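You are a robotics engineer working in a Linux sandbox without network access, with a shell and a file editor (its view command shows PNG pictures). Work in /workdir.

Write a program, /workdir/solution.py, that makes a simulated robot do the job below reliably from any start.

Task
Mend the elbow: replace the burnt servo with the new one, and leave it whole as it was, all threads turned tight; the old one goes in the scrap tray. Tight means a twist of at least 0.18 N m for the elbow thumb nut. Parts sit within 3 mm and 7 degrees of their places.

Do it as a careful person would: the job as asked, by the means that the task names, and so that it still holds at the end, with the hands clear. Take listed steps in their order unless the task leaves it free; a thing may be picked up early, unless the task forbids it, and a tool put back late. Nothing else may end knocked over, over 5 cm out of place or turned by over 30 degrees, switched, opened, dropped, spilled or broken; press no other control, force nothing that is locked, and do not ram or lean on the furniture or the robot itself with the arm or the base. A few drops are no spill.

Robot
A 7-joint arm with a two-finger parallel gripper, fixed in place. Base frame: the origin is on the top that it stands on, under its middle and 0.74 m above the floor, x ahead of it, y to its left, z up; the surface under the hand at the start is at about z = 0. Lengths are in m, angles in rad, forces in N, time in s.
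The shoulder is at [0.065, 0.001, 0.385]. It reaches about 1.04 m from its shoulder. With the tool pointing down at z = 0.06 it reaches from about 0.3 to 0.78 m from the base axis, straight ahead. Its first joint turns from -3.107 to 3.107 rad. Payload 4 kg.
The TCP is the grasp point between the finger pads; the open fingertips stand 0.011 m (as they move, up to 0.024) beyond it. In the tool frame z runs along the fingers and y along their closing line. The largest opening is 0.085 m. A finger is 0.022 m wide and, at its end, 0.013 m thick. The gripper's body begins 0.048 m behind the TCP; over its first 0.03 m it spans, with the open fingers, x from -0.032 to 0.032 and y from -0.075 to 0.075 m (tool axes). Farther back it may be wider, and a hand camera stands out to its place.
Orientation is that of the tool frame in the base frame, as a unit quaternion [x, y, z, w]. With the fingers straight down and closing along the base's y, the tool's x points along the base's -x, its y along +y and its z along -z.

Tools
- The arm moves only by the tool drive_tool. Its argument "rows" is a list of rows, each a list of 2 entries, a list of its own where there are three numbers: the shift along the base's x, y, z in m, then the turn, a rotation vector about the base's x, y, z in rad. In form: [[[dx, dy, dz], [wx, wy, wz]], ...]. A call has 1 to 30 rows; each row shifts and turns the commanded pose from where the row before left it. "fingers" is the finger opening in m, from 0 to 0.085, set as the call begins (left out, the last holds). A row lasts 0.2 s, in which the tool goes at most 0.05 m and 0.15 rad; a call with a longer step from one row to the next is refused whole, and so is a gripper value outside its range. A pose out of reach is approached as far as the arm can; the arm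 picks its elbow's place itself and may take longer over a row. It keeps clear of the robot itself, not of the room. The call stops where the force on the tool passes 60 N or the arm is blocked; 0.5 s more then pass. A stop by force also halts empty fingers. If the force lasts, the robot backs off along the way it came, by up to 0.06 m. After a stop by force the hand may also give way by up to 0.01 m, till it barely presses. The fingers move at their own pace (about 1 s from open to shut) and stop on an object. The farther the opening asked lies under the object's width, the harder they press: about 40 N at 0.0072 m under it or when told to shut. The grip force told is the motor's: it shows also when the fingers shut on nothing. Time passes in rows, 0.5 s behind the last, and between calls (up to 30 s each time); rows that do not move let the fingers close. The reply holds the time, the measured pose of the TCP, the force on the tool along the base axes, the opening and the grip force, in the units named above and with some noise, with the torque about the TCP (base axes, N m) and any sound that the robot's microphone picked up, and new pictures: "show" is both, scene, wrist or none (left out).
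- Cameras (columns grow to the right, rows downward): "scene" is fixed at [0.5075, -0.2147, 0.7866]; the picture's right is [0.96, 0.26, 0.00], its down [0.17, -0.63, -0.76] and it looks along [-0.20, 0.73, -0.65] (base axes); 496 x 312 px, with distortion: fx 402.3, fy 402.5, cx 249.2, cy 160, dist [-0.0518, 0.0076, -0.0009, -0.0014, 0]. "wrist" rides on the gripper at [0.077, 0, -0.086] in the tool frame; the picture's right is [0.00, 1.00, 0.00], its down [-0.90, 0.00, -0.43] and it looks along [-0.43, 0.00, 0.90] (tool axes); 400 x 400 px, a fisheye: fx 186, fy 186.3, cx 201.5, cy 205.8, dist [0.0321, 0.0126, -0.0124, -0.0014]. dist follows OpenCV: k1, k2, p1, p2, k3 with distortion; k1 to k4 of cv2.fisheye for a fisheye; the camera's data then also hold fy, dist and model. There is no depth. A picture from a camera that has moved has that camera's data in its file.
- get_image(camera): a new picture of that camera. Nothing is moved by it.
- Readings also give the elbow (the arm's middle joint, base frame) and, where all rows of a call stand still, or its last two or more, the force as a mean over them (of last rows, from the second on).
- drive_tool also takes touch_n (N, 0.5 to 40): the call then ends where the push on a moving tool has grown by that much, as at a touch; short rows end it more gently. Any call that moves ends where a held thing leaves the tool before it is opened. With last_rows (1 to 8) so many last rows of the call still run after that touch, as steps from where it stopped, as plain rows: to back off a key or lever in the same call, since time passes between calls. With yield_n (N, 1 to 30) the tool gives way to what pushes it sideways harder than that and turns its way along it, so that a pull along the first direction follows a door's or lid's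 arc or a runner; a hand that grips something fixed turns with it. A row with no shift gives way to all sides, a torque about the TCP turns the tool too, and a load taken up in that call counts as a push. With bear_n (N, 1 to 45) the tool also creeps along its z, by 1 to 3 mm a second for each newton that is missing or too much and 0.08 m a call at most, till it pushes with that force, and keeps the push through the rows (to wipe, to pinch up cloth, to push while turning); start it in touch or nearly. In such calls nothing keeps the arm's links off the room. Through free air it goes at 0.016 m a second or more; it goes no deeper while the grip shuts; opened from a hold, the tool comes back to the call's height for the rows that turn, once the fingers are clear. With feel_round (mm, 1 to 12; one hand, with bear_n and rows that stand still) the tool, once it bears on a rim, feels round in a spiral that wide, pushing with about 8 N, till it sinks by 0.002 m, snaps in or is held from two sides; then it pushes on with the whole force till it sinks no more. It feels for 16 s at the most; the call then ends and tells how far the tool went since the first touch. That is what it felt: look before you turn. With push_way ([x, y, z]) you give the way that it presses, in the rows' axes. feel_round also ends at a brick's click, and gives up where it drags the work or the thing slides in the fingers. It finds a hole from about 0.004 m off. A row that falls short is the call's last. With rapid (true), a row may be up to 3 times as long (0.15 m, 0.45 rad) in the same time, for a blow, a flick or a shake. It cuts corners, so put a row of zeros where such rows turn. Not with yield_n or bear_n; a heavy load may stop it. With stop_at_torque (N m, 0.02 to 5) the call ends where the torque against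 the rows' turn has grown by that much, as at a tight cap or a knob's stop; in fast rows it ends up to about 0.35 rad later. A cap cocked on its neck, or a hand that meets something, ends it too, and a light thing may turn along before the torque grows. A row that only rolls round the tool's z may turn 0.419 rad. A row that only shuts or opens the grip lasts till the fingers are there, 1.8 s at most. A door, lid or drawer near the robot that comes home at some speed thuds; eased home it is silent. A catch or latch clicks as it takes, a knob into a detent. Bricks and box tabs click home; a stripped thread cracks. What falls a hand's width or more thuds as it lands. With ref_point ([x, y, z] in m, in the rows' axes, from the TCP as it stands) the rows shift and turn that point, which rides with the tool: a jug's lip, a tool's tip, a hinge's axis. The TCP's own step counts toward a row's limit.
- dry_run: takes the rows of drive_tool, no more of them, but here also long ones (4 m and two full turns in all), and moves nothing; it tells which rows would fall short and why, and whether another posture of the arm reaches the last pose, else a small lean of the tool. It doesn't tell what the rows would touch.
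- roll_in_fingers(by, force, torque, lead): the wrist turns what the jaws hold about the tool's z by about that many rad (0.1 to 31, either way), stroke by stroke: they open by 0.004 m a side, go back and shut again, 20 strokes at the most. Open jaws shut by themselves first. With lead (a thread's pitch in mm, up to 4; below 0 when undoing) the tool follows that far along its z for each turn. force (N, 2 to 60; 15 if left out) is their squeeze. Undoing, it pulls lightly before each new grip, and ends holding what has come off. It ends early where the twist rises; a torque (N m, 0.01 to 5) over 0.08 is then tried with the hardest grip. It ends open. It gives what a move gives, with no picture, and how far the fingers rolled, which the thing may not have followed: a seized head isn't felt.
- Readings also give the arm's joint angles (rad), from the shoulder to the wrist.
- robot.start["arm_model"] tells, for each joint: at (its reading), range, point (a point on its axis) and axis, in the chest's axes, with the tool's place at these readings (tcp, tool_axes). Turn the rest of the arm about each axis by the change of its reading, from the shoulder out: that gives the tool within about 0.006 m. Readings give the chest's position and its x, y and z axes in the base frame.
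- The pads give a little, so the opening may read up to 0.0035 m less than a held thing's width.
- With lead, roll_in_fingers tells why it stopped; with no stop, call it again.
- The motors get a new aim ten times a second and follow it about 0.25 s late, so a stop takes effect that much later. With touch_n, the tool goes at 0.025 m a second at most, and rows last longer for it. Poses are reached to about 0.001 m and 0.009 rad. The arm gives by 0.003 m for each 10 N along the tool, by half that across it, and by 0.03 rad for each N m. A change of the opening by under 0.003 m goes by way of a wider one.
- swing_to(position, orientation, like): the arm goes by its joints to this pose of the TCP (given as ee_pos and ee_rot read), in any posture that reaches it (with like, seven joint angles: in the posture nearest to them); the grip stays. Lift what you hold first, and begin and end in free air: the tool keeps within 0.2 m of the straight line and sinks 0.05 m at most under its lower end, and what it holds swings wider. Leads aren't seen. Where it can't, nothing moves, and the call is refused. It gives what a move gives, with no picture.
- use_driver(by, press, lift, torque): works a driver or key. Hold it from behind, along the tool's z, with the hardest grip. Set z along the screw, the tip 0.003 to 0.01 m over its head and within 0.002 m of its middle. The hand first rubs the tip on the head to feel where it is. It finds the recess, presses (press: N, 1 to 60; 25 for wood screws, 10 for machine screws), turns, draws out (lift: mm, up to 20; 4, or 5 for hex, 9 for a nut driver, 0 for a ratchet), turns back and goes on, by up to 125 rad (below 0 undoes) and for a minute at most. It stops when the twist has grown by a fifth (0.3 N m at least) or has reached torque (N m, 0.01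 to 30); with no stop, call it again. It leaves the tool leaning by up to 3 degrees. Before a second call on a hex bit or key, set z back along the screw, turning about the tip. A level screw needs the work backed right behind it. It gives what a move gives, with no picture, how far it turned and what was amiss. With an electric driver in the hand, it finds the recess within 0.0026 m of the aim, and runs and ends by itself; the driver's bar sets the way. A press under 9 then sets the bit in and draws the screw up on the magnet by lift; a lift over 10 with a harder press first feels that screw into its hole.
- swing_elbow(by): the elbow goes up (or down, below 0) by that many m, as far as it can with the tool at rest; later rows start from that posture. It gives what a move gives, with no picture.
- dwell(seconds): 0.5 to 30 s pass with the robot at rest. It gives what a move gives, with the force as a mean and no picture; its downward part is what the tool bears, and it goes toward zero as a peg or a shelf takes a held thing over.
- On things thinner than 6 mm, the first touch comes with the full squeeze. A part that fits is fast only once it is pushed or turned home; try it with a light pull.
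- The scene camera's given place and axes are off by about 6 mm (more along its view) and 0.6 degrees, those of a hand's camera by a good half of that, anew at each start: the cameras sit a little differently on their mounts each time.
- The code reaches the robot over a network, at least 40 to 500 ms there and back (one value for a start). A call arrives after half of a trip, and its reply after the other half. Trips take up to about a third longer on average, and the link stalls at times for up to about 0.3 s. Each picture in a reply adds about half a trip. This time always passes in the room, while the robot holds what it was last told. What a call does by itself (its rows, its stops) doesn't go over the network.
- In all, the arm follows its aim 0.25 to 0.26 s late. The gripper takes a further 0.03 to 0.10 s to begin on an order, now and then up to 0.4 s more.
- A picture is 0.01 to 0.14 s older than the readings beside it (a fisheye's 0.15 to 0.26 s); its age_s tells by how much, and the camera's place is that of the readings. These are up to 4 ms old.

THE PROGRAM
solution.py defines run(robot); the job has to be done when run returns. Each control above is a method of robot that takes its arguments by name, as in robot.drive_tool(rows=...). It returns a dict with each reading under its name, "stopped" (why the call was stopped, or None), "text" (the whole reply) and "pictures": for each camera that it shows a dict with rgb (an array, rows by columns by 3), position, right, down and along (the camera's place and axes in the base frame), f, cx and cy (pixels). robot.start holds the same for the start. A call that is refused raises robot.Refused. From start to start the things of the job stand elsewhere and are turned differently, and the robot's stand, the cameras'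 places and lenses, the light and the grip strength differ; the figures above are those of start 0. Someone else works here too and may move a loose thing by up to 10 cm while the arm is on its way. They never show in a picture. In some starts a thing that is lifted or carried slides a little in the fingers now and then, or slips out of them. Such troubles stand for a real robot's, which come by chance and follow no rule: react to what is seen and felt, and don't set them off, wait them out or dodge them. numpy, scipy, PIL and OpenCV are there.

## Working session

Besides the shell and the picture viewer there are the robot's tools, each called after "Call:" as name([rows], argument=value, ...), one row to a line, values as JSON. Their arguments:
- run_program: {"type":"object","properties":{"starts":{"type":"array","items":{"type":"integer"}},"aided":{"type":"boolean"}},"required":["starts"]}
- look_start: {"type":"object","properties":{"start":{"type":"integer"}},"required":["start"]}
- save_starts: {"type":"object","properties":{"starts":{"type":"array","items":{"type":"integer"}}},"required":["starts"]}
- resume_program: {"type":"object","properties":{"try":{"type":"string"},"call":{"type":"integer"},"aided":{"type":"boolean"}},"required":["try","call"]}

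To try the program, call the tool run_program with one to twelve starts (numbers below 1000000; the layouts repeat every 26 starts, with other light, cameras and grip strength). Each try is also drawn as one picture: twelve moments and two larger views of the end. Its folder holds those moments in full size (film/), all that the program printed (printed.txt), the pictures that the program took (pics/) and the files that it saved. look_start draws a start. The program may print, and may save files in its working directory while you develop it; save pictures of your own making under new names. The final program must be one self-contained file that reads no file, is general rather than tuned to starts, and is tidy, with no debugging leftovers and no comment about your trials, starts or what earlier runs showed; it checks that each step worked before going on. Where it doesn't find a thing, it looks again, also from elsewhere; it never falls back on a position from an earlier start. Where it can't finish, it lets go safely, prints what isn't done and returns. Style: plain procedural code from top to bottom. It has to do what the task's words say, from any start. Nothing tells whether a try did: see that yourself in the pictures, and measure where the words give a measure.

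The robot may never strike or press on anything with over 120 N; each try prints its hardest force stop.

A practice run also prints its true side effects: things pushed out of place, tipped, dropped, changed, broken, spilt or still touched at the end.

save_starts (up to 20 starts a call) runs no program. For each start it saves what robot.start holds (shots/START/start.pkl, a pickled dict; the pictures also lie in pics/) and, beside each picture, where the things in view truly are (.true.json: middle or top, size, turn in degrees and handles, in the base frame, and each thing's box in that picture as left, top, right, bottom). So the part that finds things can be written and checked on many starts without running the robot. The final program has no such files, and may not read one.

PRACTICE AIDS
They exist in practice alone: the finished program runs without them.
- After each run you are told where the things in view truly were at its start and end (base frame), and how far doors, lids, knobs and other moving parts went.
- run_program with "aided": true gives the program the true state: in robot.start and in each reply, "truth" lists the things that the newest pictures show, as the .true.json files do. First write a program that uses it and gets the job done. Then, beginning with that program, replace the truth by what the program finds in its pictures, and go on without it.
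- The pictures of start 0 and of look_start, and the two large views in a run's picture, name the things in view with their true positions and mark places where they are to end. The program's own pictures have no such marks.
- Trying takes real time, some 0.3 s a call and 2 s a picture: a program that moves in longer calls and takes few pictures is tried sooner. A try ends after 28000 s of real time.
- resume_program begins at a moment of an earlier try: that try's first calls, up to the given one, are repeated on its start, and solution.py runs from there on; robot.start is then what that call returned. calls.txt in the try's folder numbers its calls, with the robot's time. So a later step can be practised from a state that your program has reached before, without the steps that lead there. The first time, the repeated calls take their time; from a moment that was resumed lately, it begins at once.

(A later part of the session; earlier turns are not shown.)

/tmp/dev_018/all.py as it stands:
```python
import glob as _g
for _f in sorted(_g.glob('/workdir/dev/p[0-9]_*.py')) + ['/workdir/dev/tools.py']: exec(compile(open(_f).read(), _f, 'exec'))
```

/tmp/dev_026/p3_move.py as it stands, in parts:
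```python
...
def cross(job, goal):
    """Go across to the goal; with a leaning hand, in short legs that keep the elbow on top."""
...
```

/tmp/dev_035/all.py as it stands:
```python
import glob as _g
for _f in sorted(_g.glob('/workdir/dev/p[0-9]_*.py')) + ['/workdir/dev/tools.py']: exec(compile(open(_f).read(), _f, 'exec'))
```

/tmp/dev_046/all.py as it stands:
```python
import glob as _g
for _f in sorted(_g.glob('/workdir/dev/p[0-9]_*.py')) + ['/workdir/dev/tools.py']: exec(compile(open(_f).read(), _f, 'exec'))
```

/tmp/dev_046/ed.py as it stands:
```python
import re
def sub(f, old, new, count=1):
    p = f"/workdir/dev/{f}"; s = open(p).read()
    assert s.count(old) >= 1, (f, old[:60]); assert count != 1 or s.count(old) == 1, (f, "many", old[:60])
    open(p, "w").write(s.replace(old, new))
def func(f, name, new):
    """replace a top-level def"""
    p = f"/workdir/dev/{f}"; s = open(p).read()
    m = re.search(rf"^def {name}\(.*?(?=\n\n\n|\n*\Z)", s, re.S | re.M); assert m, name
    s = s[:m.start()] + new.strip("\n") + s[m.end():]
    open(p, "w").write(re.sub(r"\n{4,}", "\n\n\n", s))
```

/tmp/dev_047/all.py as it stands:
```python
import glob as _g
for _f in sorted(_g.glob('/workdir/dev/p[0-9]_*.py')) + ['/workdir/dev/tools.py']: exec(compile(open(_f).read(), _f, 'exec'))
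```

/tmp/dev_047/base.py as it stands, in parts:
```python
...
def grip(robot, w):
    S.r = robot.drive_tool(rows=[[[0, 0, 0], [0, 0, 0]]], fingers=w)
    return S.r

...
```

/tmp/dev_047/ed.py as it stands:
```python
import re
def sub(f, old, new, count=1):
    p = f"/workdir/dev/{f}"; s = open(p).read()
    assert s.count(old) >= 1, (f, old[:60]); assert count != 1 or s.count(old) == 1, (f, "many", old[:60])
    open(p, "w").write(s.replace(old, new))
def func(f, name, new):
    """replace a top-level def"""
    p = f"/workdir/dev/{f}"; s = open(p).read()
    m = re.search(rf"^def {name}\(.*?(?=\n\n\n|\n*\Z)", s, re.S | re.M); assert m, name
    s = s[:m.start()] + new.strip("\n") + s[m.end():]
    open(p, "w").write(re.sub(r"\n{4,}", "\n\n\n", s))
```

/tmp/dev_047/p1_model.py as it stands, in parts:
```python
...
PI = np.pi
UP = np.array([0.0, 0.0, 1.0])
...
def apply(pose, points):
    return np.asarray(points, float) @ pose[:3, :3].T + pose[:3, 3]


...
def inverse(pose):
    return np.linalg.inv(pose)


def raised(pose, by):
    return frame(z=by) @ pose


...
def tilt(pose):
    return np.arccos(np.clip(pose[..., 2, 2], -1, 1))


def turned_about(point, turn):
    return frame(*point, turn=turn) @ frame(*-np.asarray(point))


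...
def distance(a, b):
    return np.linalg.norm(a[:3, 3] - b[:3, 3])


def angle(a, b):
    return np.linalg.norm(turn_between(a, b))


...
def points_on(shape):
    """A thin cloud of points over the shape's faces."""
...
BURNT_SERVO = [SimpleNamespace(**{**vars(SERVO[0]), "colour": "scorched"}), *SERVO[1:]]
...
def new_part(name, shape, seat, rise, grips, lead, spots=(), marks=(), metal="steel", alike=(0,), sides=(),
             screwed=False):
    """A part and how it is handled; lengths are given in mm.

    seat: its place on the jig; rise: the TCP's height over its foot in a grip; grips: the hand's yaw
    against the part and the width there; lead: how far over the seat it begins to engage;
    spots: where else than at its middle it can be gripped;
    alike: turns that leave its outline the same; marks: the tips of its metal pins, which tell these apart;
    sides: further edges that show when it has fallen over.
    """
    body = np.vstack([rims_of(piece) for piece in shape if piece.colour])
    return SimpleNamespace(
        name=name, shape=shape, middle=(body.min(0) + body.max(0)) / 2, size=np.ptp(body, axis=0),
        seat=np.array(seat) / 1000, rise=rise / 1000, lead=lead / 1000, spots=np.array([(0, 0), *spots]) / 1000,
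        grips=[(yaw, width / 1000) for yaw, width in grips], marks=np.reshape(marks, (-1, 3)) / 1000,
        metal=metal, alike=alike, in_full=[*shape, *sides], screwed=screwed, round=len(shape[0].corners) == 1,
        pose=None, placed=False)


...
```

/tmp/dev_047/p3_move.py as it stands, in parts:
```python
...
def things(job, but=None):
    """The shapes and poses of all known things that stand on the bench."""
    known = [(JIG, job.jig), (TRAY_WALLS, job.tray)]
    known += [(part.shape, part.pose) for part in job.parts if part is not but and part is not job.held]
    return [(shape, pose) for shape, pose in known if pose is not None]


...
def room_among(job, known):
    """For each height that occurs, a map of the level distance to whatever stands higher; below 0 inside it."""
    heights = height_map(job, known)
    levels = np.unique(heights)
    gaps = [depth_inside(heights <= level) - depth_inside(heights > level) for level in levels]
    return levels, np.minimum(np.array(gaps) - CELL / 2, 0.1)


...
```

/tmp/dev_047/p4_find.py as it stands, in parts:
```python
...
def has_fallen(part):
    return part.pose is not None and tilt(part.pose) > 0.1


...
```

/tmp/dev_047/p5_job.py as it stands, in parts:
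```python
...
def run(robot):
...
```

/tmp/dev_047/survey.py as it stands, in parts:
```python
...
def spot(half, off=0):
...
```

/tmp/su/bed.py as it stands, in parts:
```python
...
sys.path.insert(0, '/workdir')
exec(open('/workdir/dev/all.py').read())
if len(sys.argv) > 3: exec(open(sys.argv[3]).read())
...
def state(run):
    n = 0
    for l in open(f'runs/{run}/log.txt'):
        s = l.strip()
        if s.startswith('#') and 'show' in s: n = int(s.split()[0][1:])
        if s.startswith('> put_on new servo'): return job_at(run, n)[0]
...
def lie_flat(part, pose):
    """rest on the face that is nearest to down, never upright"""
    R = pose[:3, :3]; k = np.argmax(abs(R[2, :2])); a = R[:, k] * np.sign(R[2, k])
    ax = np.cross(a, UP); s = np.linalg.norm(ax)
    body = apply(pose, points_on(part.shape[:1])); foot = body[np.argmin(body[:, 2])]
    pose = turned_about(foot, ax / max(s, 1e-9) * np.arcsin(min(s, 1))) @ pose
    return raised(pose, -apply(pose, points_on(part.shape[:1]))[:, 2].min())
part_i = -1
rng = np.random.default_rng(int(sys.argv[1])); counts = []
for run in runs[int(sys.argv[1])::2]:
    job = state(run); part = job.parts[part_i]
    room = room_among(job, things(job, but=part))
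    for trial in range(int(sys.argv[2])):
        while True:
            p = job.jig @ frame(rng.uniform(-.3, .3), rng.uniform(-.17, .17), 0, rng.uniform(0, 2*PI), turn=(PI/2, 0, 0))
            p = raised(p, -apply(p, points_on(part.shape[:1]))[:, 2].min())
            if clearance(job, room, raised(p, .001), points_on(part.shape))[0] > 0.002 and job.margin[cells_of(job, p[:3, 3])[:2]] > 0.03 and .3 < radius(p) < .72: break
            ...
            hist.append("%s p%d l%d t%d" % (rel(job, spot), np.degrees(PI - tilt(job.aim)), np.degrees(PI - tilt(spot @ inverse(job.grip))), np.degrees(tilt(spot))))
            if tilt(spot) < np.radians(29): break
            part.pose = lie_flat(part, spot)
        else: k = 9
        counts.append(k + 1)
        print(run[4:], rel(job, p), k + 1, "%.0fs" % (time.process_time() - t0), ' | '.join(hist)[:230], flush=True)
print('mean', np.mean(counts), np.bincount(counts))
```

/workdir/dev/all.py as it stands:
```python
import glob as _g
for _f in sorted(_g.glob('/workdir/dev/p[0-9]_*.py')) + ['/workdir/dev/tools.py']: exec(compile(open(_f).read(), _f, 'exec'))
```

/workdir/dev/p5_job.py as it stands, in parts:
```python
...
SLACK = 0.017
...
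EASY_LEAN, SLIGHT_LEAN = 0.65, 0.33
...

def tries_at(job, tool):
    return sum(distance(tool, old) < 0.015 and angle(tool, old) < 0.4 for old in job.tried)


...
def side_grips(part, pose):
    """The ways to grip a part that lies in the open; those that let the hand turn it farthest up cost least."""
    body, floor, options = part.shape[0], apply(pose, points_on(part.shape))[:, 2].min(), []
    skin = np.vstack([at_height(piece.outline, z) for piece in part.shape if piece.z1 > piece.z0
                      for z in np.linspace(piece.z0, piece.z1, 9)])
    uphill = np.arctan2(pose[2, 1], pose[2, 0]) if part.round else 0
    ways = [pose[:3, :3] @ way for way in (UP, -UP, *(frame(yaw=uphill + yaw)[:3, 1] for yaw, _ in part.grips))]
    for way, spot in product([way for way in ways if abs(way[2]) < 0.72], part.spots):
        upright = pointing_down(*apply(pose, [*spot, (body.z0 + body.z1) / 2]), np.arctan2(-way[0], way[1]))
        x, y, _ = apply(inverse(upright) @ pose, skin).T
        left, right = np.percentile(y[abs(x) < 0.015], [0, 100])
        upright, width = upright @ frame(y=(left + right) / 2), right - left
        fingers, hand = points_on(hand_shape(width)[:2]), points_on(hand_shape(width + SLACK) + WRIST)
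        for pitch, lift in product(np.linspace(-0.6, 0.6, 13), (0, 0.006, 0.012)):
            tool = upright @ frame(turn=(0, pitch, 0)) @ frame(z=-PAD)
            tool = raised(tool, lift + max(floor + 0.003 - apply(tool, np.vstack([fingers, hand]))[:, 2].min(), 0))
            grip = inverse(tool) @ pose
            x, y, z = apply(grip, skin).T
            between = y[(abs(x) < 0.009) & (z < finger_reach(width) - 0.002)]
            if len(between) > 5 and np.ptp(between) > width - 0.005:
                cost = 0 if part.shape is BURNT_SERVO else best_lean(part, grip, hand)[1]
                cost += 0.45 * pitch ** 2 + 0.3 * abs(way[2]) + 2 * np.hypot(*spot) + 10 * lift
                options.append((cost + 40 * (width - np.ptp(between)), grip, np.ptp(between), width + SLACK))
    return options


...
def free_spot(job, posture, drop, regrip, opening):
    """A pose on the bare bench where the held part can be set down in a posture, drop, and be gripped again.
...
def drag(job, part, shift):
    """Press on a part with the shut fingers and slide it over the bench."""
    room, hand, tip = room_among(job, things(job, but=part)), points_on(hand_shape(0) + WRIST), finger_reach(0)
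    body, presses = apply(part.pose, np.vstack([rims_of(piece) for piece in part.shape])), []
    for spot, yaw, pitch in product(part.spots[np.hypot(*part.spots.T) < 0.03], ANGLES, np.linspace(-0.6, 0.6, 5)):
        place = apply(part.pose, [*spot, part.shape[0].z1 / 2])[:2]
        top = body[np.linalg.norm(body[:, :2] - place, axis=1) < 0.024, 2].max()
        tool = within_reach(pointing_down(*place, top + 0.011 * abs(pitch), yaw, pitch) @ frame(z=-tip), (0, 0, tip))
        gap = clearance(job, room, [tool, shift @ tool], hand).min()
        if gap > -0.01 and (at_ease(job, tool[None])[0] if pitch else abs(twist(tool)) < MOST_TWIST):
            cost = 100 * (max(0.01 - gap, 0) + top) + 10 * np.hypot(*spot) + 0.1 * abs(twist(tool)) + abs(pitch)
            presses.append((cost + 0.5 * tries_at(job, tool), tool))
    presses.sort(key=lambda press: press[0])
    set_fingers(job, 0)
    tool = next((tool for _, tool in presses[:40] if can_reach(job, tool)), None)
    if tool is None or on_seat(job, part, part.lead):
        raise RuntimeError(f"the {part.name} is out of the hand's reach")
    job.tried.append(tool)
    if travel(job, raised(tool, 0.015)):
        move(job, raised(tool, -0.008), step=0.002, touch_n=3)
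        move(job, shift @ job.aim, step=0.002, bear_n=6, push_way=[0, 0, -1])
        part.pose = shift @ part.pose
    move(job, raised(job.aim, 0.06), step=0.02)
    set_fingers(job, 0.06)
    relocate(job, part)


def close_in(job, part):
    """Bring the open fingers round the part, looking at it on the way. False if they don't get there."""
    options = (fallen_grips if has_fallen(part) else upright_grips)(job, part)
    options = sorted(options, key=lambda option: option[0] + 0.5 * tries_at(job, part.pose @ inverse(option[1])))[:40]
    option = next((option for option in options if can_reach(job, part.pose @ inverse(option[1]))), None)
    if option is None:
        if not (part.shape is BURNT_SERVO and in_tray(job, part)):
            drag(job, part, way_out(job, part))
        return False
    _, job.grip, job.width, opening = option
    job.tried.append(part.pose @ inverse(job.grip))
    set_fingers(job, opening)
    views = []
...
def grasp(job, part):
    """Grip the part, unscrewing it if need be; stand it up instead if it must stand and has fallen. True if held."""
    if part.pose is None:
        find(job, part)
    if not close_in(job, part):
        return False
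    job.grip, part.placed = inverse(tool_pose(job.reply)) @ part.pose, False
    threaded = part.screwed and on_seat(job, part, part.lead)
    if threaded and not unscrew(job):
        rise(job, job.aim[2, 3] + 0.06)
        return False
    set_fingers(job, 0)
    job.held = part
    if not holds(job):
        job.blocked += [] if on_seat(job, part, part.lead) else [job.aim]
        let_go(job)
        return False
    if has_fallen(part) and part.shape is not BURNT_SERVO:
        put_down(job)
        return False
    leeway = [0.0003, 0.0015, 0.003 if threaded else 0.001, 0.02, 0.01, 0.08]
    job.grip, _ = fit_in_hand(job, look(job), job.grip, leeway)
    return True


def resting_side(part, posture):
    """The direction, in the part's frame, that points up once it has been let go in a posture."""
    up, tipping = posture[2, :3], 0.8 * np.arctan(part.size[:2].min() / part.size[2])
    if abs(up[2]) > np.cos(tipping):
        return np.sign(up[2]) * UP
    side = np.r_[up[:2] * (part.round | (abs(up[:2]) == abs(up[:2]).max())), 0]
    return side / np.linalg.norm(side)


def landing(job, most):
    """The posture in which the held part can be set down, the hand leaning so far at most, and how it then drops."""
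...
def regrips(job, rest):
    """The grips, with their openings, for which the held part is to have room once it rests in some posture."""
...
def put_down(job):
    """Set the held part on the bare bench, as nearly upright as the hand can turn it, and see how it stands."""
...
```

```bash
cd /workdir && python3 - <<'EOF'
s = open('/tmp/su/bed.py').read()
s = s.replace("part_i = -1\n", "")
s = s.replace("    job = state(run); part = job.parts[part_i]\n    room = room_among(job, things(job, but=part))\n    for trial in range(int(sys.argv[2])):\n",
 "    for trial in range(int(sys.argv[2])):\n        job = state(run); part = job.parts[[0, 4, 3, 2][trial % 4]]; over = rng.random() < .5 and part.name != 'bridge'\n        room = room_among(job, things(job, but=part))\n")
s = s.replace("turn=(PI/2, 0, 0))", "turn=(PI if over else PI/2, 0, 0) if part.name != 'bridge' else (0, PI/2, 0))")
s = s.replace("if tilt(spot) < np.radians(29): break\n            part.pose = lie_flat(part, spot)", """tip = 0.85 * np.arctan(part.size[:2].min() / part.size[2])
            if tilt(spot) < tip: break
            up = spot[2, :3].copy()
            if tilt(spot) > PI - tip: up = -UP
            else:
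                up[2] = 0
                if not part.round: up[np.argmin(abs(up[:2]))] = 0
                up /= np.linalg.norm(up)
            up = spot[:3, :3] @ up; ax = np.cross(up, UP)
            body = apply(spot, points_on(part.shape)); foot = body[np.argmin(body[:, 2])]
            q = turned_about(foot, ax / max(np.linalg.norm(ax), 1e-9) * np.arccos(min(up[2], 1))) @ spot
            part.pose = raised(q, -apply(q, points_on(part.shape))[:, 2].min())""")
s = s.replace("print(run[4:],", "print(run[4:], part.name, 'over' if over else 'side',")
s = s.replace("exec(open('/workdir/dev/all.py').read())", "import os\nexec(open('/workdir/dev/all.py').read().replace('/workdir/dev/p', os.environ.get('DEV', '/workdir/dev') + '/p'))")
s = s.replace("runs[int(sys.argv[1])::2]", "runs[int(sys.argv[1])::2]")
open('/tmp/su/bed2.py', 'w').write(s)
EOF
(DEV=/tmp/dev_047 OMP_NUM_THREADS=1 timeout 560 python3 /tmp/su/bed2.py 0 4 > /tmp/su/c_old.txt 2>&1 &  OMP_NUM_THREADS=1 timeout 560 python3 /tmp/su/bed2.py 0 4 > /tmp/su/c_new.txt 2>&1; wait); paste <(cut -c1-200 /tmp/su/c_old.txt | sed -E 's/ \(.*r0\.[0-9]+\) ([0-9]+ [0-9]+s).*/ \1/') <(sed -E 's/.* (over|side) \([^)]*\) //' /tmp/su/c_new.txt | cut -c1-130)
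```

```text
start1001 front nut side 1 2s	1 4s (12 -122 r0.44) p28 l40 t21
start1001 horn over 2 3s	2 5s (250 -137 r0.68) p34 l63 t82 | (259 -123 r0.69) p0 l51 t38
start1001 forearm side 1 2s	1 4s (236 -83 r0.66) p5 l40 t49
start1001 bridge side 1 2s	1 4s (268 -97 r0.70) p11 l40 t49
start207 front nut over 2 4s	2 10s (163 -157 r0.59) p22 l34 t122 | (194 -63 r0.62) p34 l34 t21
start207 horn over 10 11s	2 9s (163 -165 r0.59) p34 l34 t111 | (194 -52 r0.62) p34 l34 t21
start207 forearm over 2 8s	2 12s (-113 -115 r0.31) p34 l63 t82 | (259 -99 r0.69) p5 l34 t49
start207 bridge side 1 3s	10 55s (60 -135 r0.49) p0 l17 t72 | (60 -125 r0.49) p11 l17 t72 | (75 -145 r0.50) p5 l17 t72 | (60 -135 r0.49) p11 l17 t72 | (30 -
start217 front nut side 1 1s	1 4s (-46 -147 r0.52) p11 l51 t26
start217 horn over 3 7s	3 18s (49 -157 r0.60) p22 l34 t122 | (24 -152 r0.58) p34 l34 t111 | (12 -151 r0.57) p34 l34 t21
start217 forearm over 10 4s	10 26s drag | drag | drag | drag | drag | drag | drag | drag
start217 bridge side 1 2s	1 5s (2 -134 r0.55) p11 l40 t49
start219 front nut side 1 2s	2 6s (115 -157 r0.55) p0 l17 t72 | (118 -133 r0.55) p34 l34 t21
start219 horn over 2 3s	2 6s (119 -149 r0.55) p34 l63 t82 | (127 -150 r0.56) p0 l51 t38
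start219 forearm over 10 7s	10 7s (193 71 r0.64) p17 l63 t99 | drag | drag | drag | drag | drag | drag | drag
start219 bridge side 1 1s	1 4s (237 91 r0.69) p0 l43 t49
start221 front nut side 1 2s	1 3s (-132 -113 r0.30) p11 l40 t38
start221 horn over 2 3s	2 9s (58 196 r0.57) p11 l63 t105 | (67 201 r0.58) p11 l45 t32
start221 forearm side 1 3s	1 4s (246 -82 r0.67) p5 l40 t49
start221 bridge side 1 1s	1 4s (268 -108 r0.70) p5 l40 t49
start223 front nut side 1 2s	1 4s (241 72 r0.63) p17 l51 t21
start223 horn side 1 2s	1 5s (210 -107 r0.67) p34 l34 t21
start223 forearm side 1 2s	1 4s (150 -132 r0.63) p5 l40 t49
start223 bridge side 1 3s	1 5s (271 -26 r0.69) p17 l41 t49
start225 front nut over 3 4s	2 11s (-82 -127 r0.51) p22 l34 t122 | (-101 -148 r0.52) p28 l34 t26
start225 horn side 1 2s	2 10s (-144 -137 r0.48) p0 l17 t72 | (-222 -28 r0.35) p28 l34 t26
start225 forearm side 1 1s	1 4s (218 60 r0.67) p17 l40 t49
start225 bridge side 1 2s	1 4s (-232 35 r0.29) p11 l40 t49
start227 front nut side 1 1s	1 3s (-38 -156 r0.49) p5 l45 t38
start227 horn over 2 2s	2 8s (-79 151 r0.30) p22 l45 t111 | (-76 162 r0.30) p5 l40 t44
start227 forearm side 1 1s	1 4s (162 -129 r0.63) p5 l40 t49
start227 bridge side 1 2s	1 5s (113 168 r0.49) p11 l40 t49
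start229 front nut side 1 2s	2 11s (194 -71 r0.62) p0 l17 t72 | (210 -53 r0.64) p34 l34 t21
start229 horn over 3 7s	3 13s (89 126 r0.56) p17 l18 t145 | (211 -74 r0.64) p34 l34 t111 | (209 -62 r0.64) p34 l34 t21
start229 forearm side 1 4s	1 6s (254 -105 r0.68) p5 l34 t55
start229 bridge side 2 4s	4 19s drag | (18 126 r0.50) p11 l17 t72 | (-59 105 r0.42) p0 l18 t72 | (-15 142 r0.48) p5 l41 t49
start231 front nut over 2 3s	2 5s (288 -123 r0.70) p34 l57 t88 | (271 -117 r0.69) p5 l51 t44
start231 horn over 2 3s	2 7s (170 154 r0.55) p34 l63 t82 | (169 142 r0.55) p22 l40 t26
start231 forearm side 1 3s	1 4s (246 -95 r0.65) p5 l40 t49
start231 bridge side 1 3s	1 5s (165 163 r0.55) p11 l40 t49
start234 front nut over 2 3s	2 5s (173 -131 r0.60) p17 l63 t99 | (158 -130 r0.59) p17 l45 t26
start234 horn over 2 3s	2 5s (190 -144 r0.62) p34 l63 t82 | (168 -131 r0.60) p0 l51 t38
start234 forearm over 2 3s	2 9s (170 -35 r0.60) p34 l63 t82 | (187 -156 r0.62) p11 l51 t26
start234 bridge side 1 1s	1 4s (248 -68 r0.68) p11 l40 t49
start236 front nut side 1 2s	1 4s (-47 -165 r0.52) p11 l51 t26
start236 horn over 3 7s	3 11s (402 97 r0.77) p17 l18 t145 | (24 -161 r0.56) p34 l34 t111 | (-2 -140 r0.53) p34 l34 t21
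start236 forearm side 1 4s	1 4s (-399 -95 r0.35) p5 l34 t55
start236 bridge side 1 2s	1 3s (156 -126 r0.64) p11 l40 t49
mean 1.9791666666666667 [ 0 29 12  4  0  0  0  0  0  0  3]	mean 2.0833333333333335 [ 0 25 16  3  1  0  0  0  0  0  3]
```

```bash
cd /workdir && python3 - <<'EOF'
exec(open('/workdir/dev/ed.py').read())
sub('p5_job.py', "0.8 * np.arctan(part.size[:2].min() / part.size[2])", "np.arctan(part.size[:2].min() / part.size[2]) - 0.12")
s = open('/tmp/su/bed2.py').read()
s = s.replace("hist.append('drag');", "hist.append('drag%s/%d' % (rel(job, part.pose), len(side_grips(part, part.pose)))); pickle.dump((run, part.name, part.pose), open('/tmp/su/drag_%s_%s.pkl' % (run, part.name), 'wb'));")
s = s.replace("[0, 4, 3, 2][trial % 4]", "int(os.environ['PART'])").replace("tip = 0.85 * np.arctan(part.size[:2].min() / part.size[2])", "tip = np.arctan(part.size[:2].min() / part.size[2]) - 0.12")
open('/tmp/su/bed3.py', 'w').write(s)
EOF
(PART=3 OMP_NUM_THREADS=1 timeout 560 python3 /tmp/su/bed3.py 0 2 > /tmp/su/d0.txt 2>&1 &  PART=3 OMP_NUM_THREADS=1 timeout 560 python3 /tmp/su/bed3.py 1 2 > /tmp/su/d1.txt 2>&1; wait); cat /tmp/su/d0.txt /tmp/su/d1.txt | grep -v "side.* 1 [0-9]*s" | cut -c1-220
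```

```text
start1001 forearm over (260 -48 r0.69) 3 13s (233 -26 r0.66) p22 l18 t139 | (-105 -114 r0.32) p34 l63 t82 | (225 -75 r0.65) p5 l34 t49
start207 forearm over (234 -92 r0.66) 10 9s (-123 -121 r0.30) p28 l63 t88 | drag(-125 -120 r0.30)/0 | drag(-108 -151 r0.32)/0 | drag(-108 -116 r0.32)/0 | drag(-108 -151 r0.32)/0 | drag(-108 -116 r0.32)/0 | drag(-108 -151
start207 forearm over (225 -150 r0.65) 10 10s (-123 -120 r0.30) p34 l63 t82 | drag(-132 -120 r0.29)/0 | drag(-107 -144 r0.32)/0 | drag(-108 -109 r0.32)/0 | drag(-107 -144 r0.32)/0 | drag(-108 -109 r0.32)/0 | drag(-107 -1
start217 forearm over (171 -29 r0.64) 10 19s (259 -94 r0.75) p22 l18 t139 | (195 -88 r0.69) p34 l34 t111 | drag(197 -63 r0.68)/0 | drag(173 -88 r0.67)/0 | drag(148 -113 r0.66)/0 | drag(139 -146 r0.67)/0 | drag(148 -113 r
start219 forearm over (258 -156 r0.69) 10 10s (246 -121 r0.67) p34 l63 t82 | drag(254 -121 r0.68)/0 | drag(219 -121 r0.65)/0 | drag(186 -112 r0.61)/0 | drag(219 -121 r0.65)/0 | drag(186 -112 r0.61)/0 | drag(219 -121 r0.6
start221 forearm over (245 -155 r0.68) 2 10s (-125 -113 r0.30) p34 l63 t82 | (225 -76 r0.65) p0 l34 t55
start223 forearm over (197 -166 r0.69) 10 14s (123 -140 r0.62) p22 l18 t139 | (205 -108 r0.67) p34 l63 t82 | drag(212 -113 r0.68)/0 | drag(177 -113 r0.65)/0 | drag(147 -130 r0.63)/0 | drag(181 -121 r0.65)/0 | drag(147 -1
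start223 forearm over (-264 -40 r0.30) 2 9s (74 -134 r0.58) p34 l63 t82 | (232 -109 r0.69) p0 l63 t26
start225 forearm over (-247 -35 r0.34) 10 11s (-49 -163 r0.56) p22 l63 t94 | drag(-52 -159 r0.56)/0 | drag(-22 -142 r0.57)/0 | drag(-4 -112 r0.56)/0 | drag(-22 -142 r0.57)/0 | drag(-4 -112 r0.56)/0 | drag(-22 -142 r0.57)
start225 forearm over (173 -138 r0.72) 10 18s (138 -129 r0.68) p34 l34 t111 | drag(145 -104 r0.67)/0 | drag(115 -122 r0.66)/0 | drag(139 -97 r0.67)/0 | drag(122 -127 r0.67)/0 | drag(139 -97 r0.67)/0 | drag(122 -127 r0.67
start227 forearm over (266 -102 r0.71) 10 13s (-37 164 r0.34) p28 l63 t88 | drag(-39 164 r0.34)/0 | drag(-48 131 r0.34)/0 | drag(-39 164 r0.34)/0 | drag(-48 131 r0.34)/0 | drag(-39 164 r0.34)/0 | drag(-48 131 r0.34)/0 | 
start227 forearm over (-256 -163 r0.39) 2 11s (70 -126 r0.56) p34 l63 t82 | (238 -127 r0.70) p0 l63 t26
start229 forearm over (285 -133 r0.71) 10 16s (-135 -95 r0.29) p28 l57 t94 | drag(-130 -95 r0.30)/0 | drag(-95 -95 r0.33)/0 | drag(-60 -95 r0.37)/0 | drag(-25 -95 r0.40)/0 | drag(9 -95 r0.44)/0 | drag(43 -104 r0.47)/0 | 
start229 forearm over (-43 116 r0.44) 2 11s (-179 59 r0.29) p28 l63 t88 | (-91 126 r0.40) p0 l34 t55
start231 forearm over (199 51 r0.58) 2 8s (193 18 r0.58) p28 l63 t88 | (255 -43 r0.65) p17 l51 t21
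start234 forearm side (-36 93 r0.44) 2 6s drag(-36 93 r0.44)/390 | (170 -124 r0.60) p17 l40 t49
start234 forearm over (184 -162 r0.62) 10 9s (-135 -119 r0.29) p22 l63 t94 | drag(-131 -119 r0.30)/0 | drag(-106 -144 r0.33)/0 | drag(-115 -178 r0.32)/0 | drag(-106 -144 r0.33)/0 | drag(-115 -178 r0.32)/0 | drag(-106 -14
start236 forearm over (-221 -141 r0.41) 10 15s (-359 -125 r0.37) p17 l18 t145 | (165 -164 r0.67) p34 l63 t82 | drag(172 -170 r0.68)/0 | drag(138 -160 r0.64)/0 | drag(104 -169 r0.62)/0 | drag(138 -160 r0.64)/0 | drag(104 
start236 forearm side (-16 134 r0.36) 6 25s drag(-16 134 r0.36)/390 | drag(18 134 r0.39)/390 | drag(52 124 r0.43)/390 | drag(86 115 r0.46)/390 | drag(119 106 r0.50)/390 | (374 163 r0.74) p22 l34 t55
mean 5.666666666666667 [ 0  5  6  1  0  0  1  0  0  0 11]
start1023 forearm side (67 141 r0.50) 2 6s drag(67 141 r0.50)/390 | (181 -110 r0.68) p5 l40 t49
start218 forearm over (209 35 r0.69) 10 15s (196 66 r0.66) p28 l18 t133 | (-186 124 r0.29) p34 l63 t82 | drag(-193 129 r0.28)/0 | drag(-163 112 r0.32)/0 | drag(-129 121 r0.34)/0 | drag(-95 130 r0.37)/0 | drag(-129 121 r0
start222 forearm over (188 -11 r0.53) 3 14s (149 -139 r0.59) p34 l63 t82 | (227 -110 r0.50) p0 l17 t72 | (219 -81 r0.51) p28 l40 t21
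start222 forearm over (220 -153 r0.52) 2 8s (381 -35 r0.34) p17 l63 t99 | (418 10 r0.30) p11 l51 t26
start224 forearm over (183 -77 r0.62) 10 13s (209 -88 r0.64) p34 l34 t111 | drag(209 -63 r0.64)/0 | drag(209 -98 r0.65)/0 | drag(192 -128 r0.63)/0 | drag(209 -98 r0.65)/0 | drag(192 -128 r0.63)/0 | drag(209 -98 r0.65)/0 
start226 forearm over (258 -90 r0.47) 2 8s (369 -36 r0.35) p22 l63 t94 | (297 -86 r0.43) p11 l51 t26
start226 forearm over (259 -114 r0.47) 10 10s (122 -109 r0.61) p34 l63 t82 | drag(114 -110 r0.62)/0 | drag(114 -145 r0.62)/0 | drag(139 -170 r0.61)/0 | drag(114 -145 r0.62)/0 | drag(139 -170 r0.61)/0 | drag(114 -145 r0.6
start228 forearm over (131 -157 r0.62) 2 13s (-107 132 r0.30) p22 l63 t94 | (259 120 r0.67) p5 l34 t49
start230 forearm over (175 -61 r0.62) 10 29s (155 -147 r0.64) p28 l18 t133 | (196 -88 r0.65) p34 l34 t111 | drag(198 -63 r0.64)/0 | drag(198 -98 r0.66)/0 | drag(173 -123 r0.64)/0 | drag(138 -123 r0.61)/0 | drag(173 -123 
start230 forearm over (-253 -123 r0.31) 10 13s (228 -81 r0.68) p5 l63 t111 | drag(204 -72 r0.65)/0 | drag(187 -103 r0.65)/0 | drag(169 -133 r0.64)/0 | drag(187 -103 r0.65)/0 | drag(169 -133 r0.64)/0 | drag(187 -103 r0.65
start235 forearm over (217 -44 r0.69) 2 12s (-84 124 r0.35) p34 l63 t82 | (29 126 r0.47) p11 l34 t44
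start237 forearm over (196 147 r0.63) 10 8s (261 125 r0.69) p17 l63 t99 | drag(249 125 r0.68)/0 | drag(240 159 r0.67)/0 | drag(215 184 r0.65)/0 | drag(240 159 r0.67)/0 | drag(215 184 r0.65)/0 | drag(240 159 r0.67)/0 | dr
mean 3.5416666666666665 [ 0 12  5  1  0  0  0  0  0  0  6]
```

```bash
cd /workdir && python3 - <<'EOF'
exec(open('/workdir/dev/ed.py').read())
func('p5_job.py', 'resting_side', '''
def resting_side(part, posture):
    """The direction, in the part's frame, that points up once it has been let go in a posture."""
    up = posture[2, :3]
    level = np.r_[up[:2], 0] / max(np.hypot(*up[:2]), 1e-6)
    sides = np.array([level, level, np.sign(up[2]) * UP]) if part.round else np.diag(np.sign(up))
    return sides[np.argmax(sides @ up / part.size * [1, 1, 0.78])]
''')
s = open('/tmp/su/bed3.py').read()
a = s.index("tip = np.arctan"); b = s.index("up = spot[:3, :3] @ up;")
s = s[:a] + """up = spot[2, :3]; level = np.r_[up[:2], 0] / max(np.hypot(*up[:2]), 1e-6)
            sides = np.array([level, level, np.sign(up[2]) * UP]) if part.round else np.diag(np.sign(up))
            up = sides[np.argmax(sides @ up / part.size * [1, 1, 0.8])]
            if up[2] > 0.5: break
            """ + s[b:]
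s = s.replace("int(os.environ['PART'])", "[3, 0, 4, 2][trial % 4]").replace("; pickle.dump((run, part.name, part.pose), open('/tmp/su/drag_%s_%s.pkl' % (run, part.name), 'wb'))", "")
s = s.replace("len(side_grips(part, part.pose))", "0")
open('/tmp/su/bed3.py', 'w').write(s)
EOF
(DEV=/tmp/dev_047 OMP_NUM_THREADS=1 timeout 560 python3 /tmp/su/bed3.py 1 4 > /tmp/su/c_old.txt 2>&1 &  OMP_NUM_THREADS=1 timeout 560 python3 /tmp/su/bed3.py 1 4 > /tmp/su/c_new.txt 2>&1; wait); paste <(cut -c1-200 /tmp/su/c_old.txt | sed -E 's/ \([^)]*\) ([0-9]+ [0-9]+s).*/ \1/') <(sed -E 's/.* (over|side) \([^)]*\) //' /tmp/su/c_new.txt | cut -c1-130) | grep -vP " 1 \d+s\t1 "
```

```text
start1023 forearm side 2 2s	2 7s drag(67 141 r0.50)/0 | (181 -110 r0.68) p5 l40 t49
start215 forearm over 2 6s	7 37s (195 -44 r0.67) p34 l17 t128 | (203 -58 r0.68) p34 l17 t128 | (180 -122 r0.69) p34 l17 t128 | (169 -129 r0.68) p34 l17 t128 
start215 front nut over 2 6s	2 6s (-148 133 r0.29) p34 l45 t99 | (94 153 r0.52) p0 l34 t55
start215 horn over 3 5s	2 7s (193 138 r0.62) p22 l63 t94 | (134 133 r0.57) p11 l45 t32
start220 front nut over 3 5s	3 9s (178 164 r0.61) p17 l18 t145 | (220 107 r0.65) p34 l57 t88 | (217 121 r0.65) p5 l57 t26
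start222 forearm over 3 7s	6 31s (216 -84 r0.51) p11 l18 t150 | (424 168 r0.34) p34 l17 t128 | (-61 114 r0.79) p34 l17 t128 | (424 178 r0.35) p34 l17 t128 | 
start222 front nut over 2 3s	2 7s (175 -133 r0.56) p28 l34 t116 | (180 -126 r0.55) p34 l34 t21
start224 forearm over 2 6s	10 40s (200 -130 r0.64) p34 l17 t128 | (228 -116 r0.67) p34 l17 t128 | (259 -70 r0.69) p34 l17 t128 | (228 -116 r0.67) p34 l17 t12
start224 front nut over 3 4s	3 8s (221 -64 r0.65) p22 l18 t139 | (245 207 r0.70) p34 l57 t88 | (238 205 r0.70) p5 l57 t38
start226 front nut over 2 5s	3 9s (404 -39 r0.32) p34 l45 t99 | (313 -10 r0.41) p11 l17 t84 | (89 -126 r0.64) p34 l34 t21
start226 horn over 3 5s	3 10s (399 -40 r0.32) p22 l45 t111 | (314 -13 r0.41) p11 l17 t84 | (149 -147 r0.59) p34 l34 t21
start230 front nut over 2 2s	2 7s (37 118 r0.45) p28 l45 t105 | (42 117 r0.45) p5 l45 t49
start232 front nut over 2 2s	3 13s (366 81 r0.84) p34 l34 t111 | (178 -169 r0.67) p28 l17 t101 | (164 -103 r0.64) p34 l34 t21
start232 horn over 10 11s	5 20s (64 -130 r0.55) p22 l18 t139 | (55 -154 r0.55) p28 l34 t116 | (57 -165 r0.55) p28 l34 t116 | (150 -153 r0.64) p34 l63 t82 | 
start235 front nut over 2 4s	2 10s (-97 -145 r0.48) p34 l34 t111 | (37 136 r0.47) p28 l40 t21
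start235 horn over 2 4s	2 9s (236 122 r0.67) p34 l63 t82 | (235 -23 r0.70) p0 l34 t55
mean 1.6041666666666667 [ 0 32 10  5  0  0  0  0  0  0  1]	mean 1.8541666666666667 [ 0 32  7  5  0  1  1  1  0  0  1]
```

```bash
cd /workdir && python3 - <<'EOF'
exec(open('/workdir/dev/ed.py').read())
func('p5_job.py', 'place_for', '''
def place_for(job):
    """Where to set the held part down, and its pose at rest. If it can't be stood up, it is laid for a better grip."""
    upside_down = tilt(job.held.pose) > 2.2
    for most in (PI, EASY_LEAN, SLIGHT_LEAN):
        posture, drop = landing(job, most)
        if upside_down or tilt(posture @ drop) < 0.1 or most == SLIGHT_LEAN:
            for regrip, opening in regrips(job, posture @ drop):
                spot = free_spot(job, posture, drop, regrip, opening)
                if spot is not None:
                    return spot, spot @ drop
    raise RuntimeError(f"there is no room on the bench for the {job.held.name}")
''')
EOF
(DEV=/tmp/dev_047 OMP_NUM_THREADS=1 timeout 570 python3 /tmp/su/bed3.py 0 4 > /tmp/su/c_old0.txt 2>&1 &  OMP_NUM_THREADS=1 timeout 570 python3 /tmp/su/bed3.py 1 4 > /tmp/su/c_new.txt 2>&1; wait); paste <(cut -c1-200 /tmp/su/c_old.txt | sed -E 's/ \([^)]*\) ([0-9]+ [0-9]+s).*/ \1/') <(sed -E 's/.* (over|side) \([^)]*\) //' /tmp/su/c_new.txt | cut -c1-150) | grep -vP " 1 \d+s\t1 "
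```

```text
start1023 forearm side 2 2s	2 9s drag(67 141 r0.50)/0 | (181 -110 r0.68) p5 l40 t49
start215 forearm over 2 6s	10 26s (164 -120 r0.68) p34 l34 t111 | (168 -121 r0.68) p34 l34 t111 | (164 -120 r0.68) p34 l34 t111 | (-141 137 r0.29) p34 l57 t88 | drag(-143 138 r0
start215 front nut over 2 6s	2 7s (-148 133 r0.29) p34 l45 t99 | (94 153 r0.52) p0 l34 t55
start215 horn over 3 5s	2 7s (193 138 r0.62) p22 l63 t94 | (134 133 r0.57) p11 l45 t32
start220 front nut over 3 5s	3 12s (219 -74 r0.70) p17 l34 t128 | (-51 -156 r0.52) p34 l34 t111 | (-62 -142 r0.50) p34 l34 t21
start222 forearm over 3 7s	2 9s (369 5 r0.35) p11 l63 t105 | (139 -94 r0.59) p34 l63 t82
start222 front nut over 2 3s	2 7s (175 -133 r0.56) p28 l34 t116 | (180 -126 r0.55) p34 l34 t21
start224 forearm over 2 6s	7 39s (232 -138 r0.67) p34 l34 t111 | (239 -130 r0.68) p34 l34 t111 | (261 -62 r0.69) p34 l34 t111 | (239 -130 r0.68) p34 l34 t111 | (276 -62 r0.71) p
start224 front nut over 3 4s	3 8s (281 -86 r0.71) p22 l34 t122 | (113 -155 r0.56) p34 l34 t111 | (222 -52 r0.65) p34 l34 t21
start226 front nut over 2 5s	3 12s (404 -39 r0.32) p34 l45 t99 | (313 -10 r0.41) p11 l17 t84 | (89 -126 r0.64) p34 l34 t21
start226 horn over 3 5s	3 10s (399 -40 r0.32) p22 l45 t111 | (314 -13 r0.41) p11 l17 t84 | (149 -147 r0.59) p34 l34 t21
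start230 front nut over 2 2s	2 6s (37 118 r0.45) p28 l45 t105 | (42 117 r0.45) p5 l45 t49
start232 front nut over 2 2s	3 16s (366 81 r0.84) p34 l34 t111 | (178 -169 r0.67) p28 l17 t101 | (164 -103 r0.64) p34 l34 t21
start232 horn over 10 11s	3 19s (-161 95 r0.32) p22 l34 t122 | (49 -155 r0.54) p34 l34 t111 | (46 -158 r0.54) p34 l34 t21
start235 front nut over 2 4s	2 8s (-97 -145 r0.48) p34 l34 t111 | (37 136 r0.47) p28 l40 t21
start235 horn over 2 4s	2 9s (236 122 r0.67) p34 l63 t82 | (235 -23 r0.70) p0 l34 t55
mean 1.6041666666666667 [ 0 32 10  5  0  0  0  0  0  0  1]	mean 1.7291666666666667 [ 0 32  8  6  0  0  0  1  0  0  1]
```

```bash
cd /workdir && python3 - <<'EOF'
exec(open('/workdir/dev/ed.py').read())
func('p5_job.py', 'tries_at', '''
def tries_at(tried, pose):
    return sum(distance(pose, old) < 0.015 and angle(pose, old) < 0.4 for old in tried)
''')
sub('p5_job.py', "tries_at(job, tool), tool))", "tries_at(job.tried, tool), tool))")
sub('p5_job.py', """    options = sorted(options, key=lambda option: option[0] + 0.5 * tries_at(job, part.pose @ inverse(option[1])))[:40]
    option = next((option for option in options if can_reach""", """    options.sort(key=lambda option: option[0] + 0.5 * tries_at(job.tried, part.pose @ inverse(option[1])))
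    option = next((option for option in options[:40] if can_reach""")
sub('p5_job.py', """                options.append((cost + 40 * (width - np.ptp(between)), grip, np.ptp(between), width + SLACK))
""", """                cost += 40 * (width - np.ptp(between)) + 0.3 * tries_at(part.turned_with, grip)
                options.append((cost, grip, np.ptp(between), width + SLACK))
""")
sub('p5_job.py', """    if has_fallen(part) and part.shape is not BURNT_SERVO:
        put_down(job)
""", """    if has_fallen(part) and part.shape is not BURNT_SERVO:
        part.turned_with.append(job.grip)
        put_down(job)
""")
sub('p1_model.py', "pose=None, placed=False)", "pose=None, placed=False, turned_with=[])")
for f in ('bed', 'bed3'):
    s = open(f'/tmp/su/{f}.py').read()
    s = s.replace("tries_at(job,", "tries_at(job.tried,").replace("job.tried.append(job.aim);", "job.tried.append(job.aim); part.turned_with.append(job.grip);").replace("part.pose, job.tried, job.blocked, hist = p, [], [], []", "part.pose, job.tried, job.blocked, hist, part.turned_with = p, [], [], [], []")
    open(f'/tmp/su/{f}n.py', 'w').write(s)
EOF
(OMP_NUM_THREADS=1 timeout 570 python3 /tmp/su/bedn.py 0 3 > /tmp/su/b0.txt 2>&1 &  OMP_NUM_THREADS=1 timeout 570 python3 /tmp/su/bed3n.py 1 4 > /tmp/su/c_new.txt 2>&1; wait); paste <(cut -c1-200 /tmp/su/c_old.txt | sed -E 's/ \([^)]*\) ([0-9]+ [0-9]+s).*/ \1/') <(sed -E 's/.* (over|side) \([^)]*\) //' /tmp/su/c_new.txt | cut -c1-150) | grep -vP " 1 \d+s\t1 " | grep -E "forearm|mean"; grep -vP "\) [12] \d+s" /tmp/su/b0.txt | cut -c1-220
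```

```text
start1023 forearm side 2 2s	2 7s drag(67 141 r0.50)/0 | (181 -110 r0.68) p5 l40 t49
start215 forearm over 2 6s	10 33s (164 -120 r0.68) p34 l34 t111 | (168 -121 r0.68) p34 l34 t111 | (164 -120 r0.68) p34 l34 t111 | (-141 137 r0.29) p34 l57 t88 | drag(-143 138 r0
start222 forearm over 3 7s	2 10s (369 5 r0.35) p11 l63 t105 | (139 -94 r0.59) p34 l63 t82
start224 forearm over 2 6s	5 37s (232 -138 r0.67) p34 l34 t111 | (239 -130 r0.68) p34 l34 t111 | (232 -138 r0.67) p34 l34 t111 | (239 -130 r0.68) p34 l34 t111 | (233 -148 r0.68)
mean 1.6041666666666667 [ 0 32 10  5  0  0  0  0  0  0  1]	mean 1.6875 [ 0 32  8  6  0  1  0  0  0  0  1]
start207 (-180 150 r0.35) 3 12s (-208 108 r0.30) p17 l17 t72 | (-205 153 r0.34) p0 l17 t72 | (340 185 r0.82) p34 l34 t21
start207 (218 163 r0.70) 8 40s (-205 136 r0.32) p0 l17 t72 | (-210 118 r0.31) p5 l17 t67 | (-210 118 r0.31) p22 l17 t72 | (-209 117 r0.31) p0 l17 t72 | (-209 117 r0.31) p0 l17 t72 | (-193 124 r0.32) p22 l17 t95 | (215 -4
start229 (240 -53 r0.67) 3 12s (223 -58 r0.65) p17 l17 t72 | (226 -43 r0.66) p5 l17 t67 | (251 -64 r0.68) p34 l34 t21
mean 1.7222222222222223 [ 0 18 15  2  0  0  0  0  1]
```

```bash
cd /workdir && grep -E "forearm over" /tmp/su/c_old.txt /tmp/su/c_old0.txt | cut -d: -f2 | cut -c1-200; tail -1 /tmp/su/c_old0.txt
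```

```text
start215 forearm over (183 157 r0.61) 2 6s (135 70 r0.58) p34 l34 t111 | (193 138 r0.62) p34 l63 t82
start222 forearm over (102 117 r0.63) 3 7s (201 -34 r0.52) p11 l18 t150 | (420 60 r0.31) p34 l34 t111 | (122 -96 r0.60) p34 l63 t82
start224 forearm over (198 -109 r0.64) 2 6s (86 -129 r0.53) p34 l34 t111 | (245 -150 r0.69) p34 l63 t82
start207 forearm over (171 -29 r0.60) 2 5s (158 -172 r0.59) p34 l34 t111 | (270 -106 r0.70) p34 l63 t82
start219 forearm over (249 -126 r0.68) 2 5s (103 -140 r0.53) p28 l34 t116 | (147 -140 r0.58) p34 l63 t82
start221 forearm over (195 10 r0.63) 10 9s (248 -122 r0.68) p28 l63 t88 | drag(250 -122 r0.68)/0 | drag(215 -122 r0.64)/0 | drag(206 -88 r0.63)/0 | drag(206 -123 r0.64)/0 | drag(206 -88 r0.63)/0 | dra
start225 forearm over (193 -109 r0.72) 10 27s (284 -20 r0.76) p34 l34 t111 | (195 1 r0.67) p34 l34 t111 | (284 -20 r0.76) p34 l34 t111 | (195 1 r0.67) p34 l34 t111 | (285 -19 r0.76) p28 l34 t117 | (68
start229 forearm over (-43 116 r0.44) 2 5s (118 -160 r0.55) p28 l34 t116 | (268 -123 r0.70) p34 l63 t82
start234 forearm over (190 -127 r0.62) 2 6s (180 -69 r0.61) p34 l34 t111 | (247 -149 r0.68) p34 l63 t82
start236 forearm over (231 130 r0.60) 10 21s (239 65 r0.62) p17 l34 t128 | (374 70 r0.75) p34 l34 t111 | (371 90 r0.75) p34 l34 t111 | (374 70 r0.75) p34 l34 t111 | (371 90 r0.75) p34 l34 t111 | (374 
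mean 2.1875 [ 0 27 13  4  0  0  0  0  0  0  4]
```

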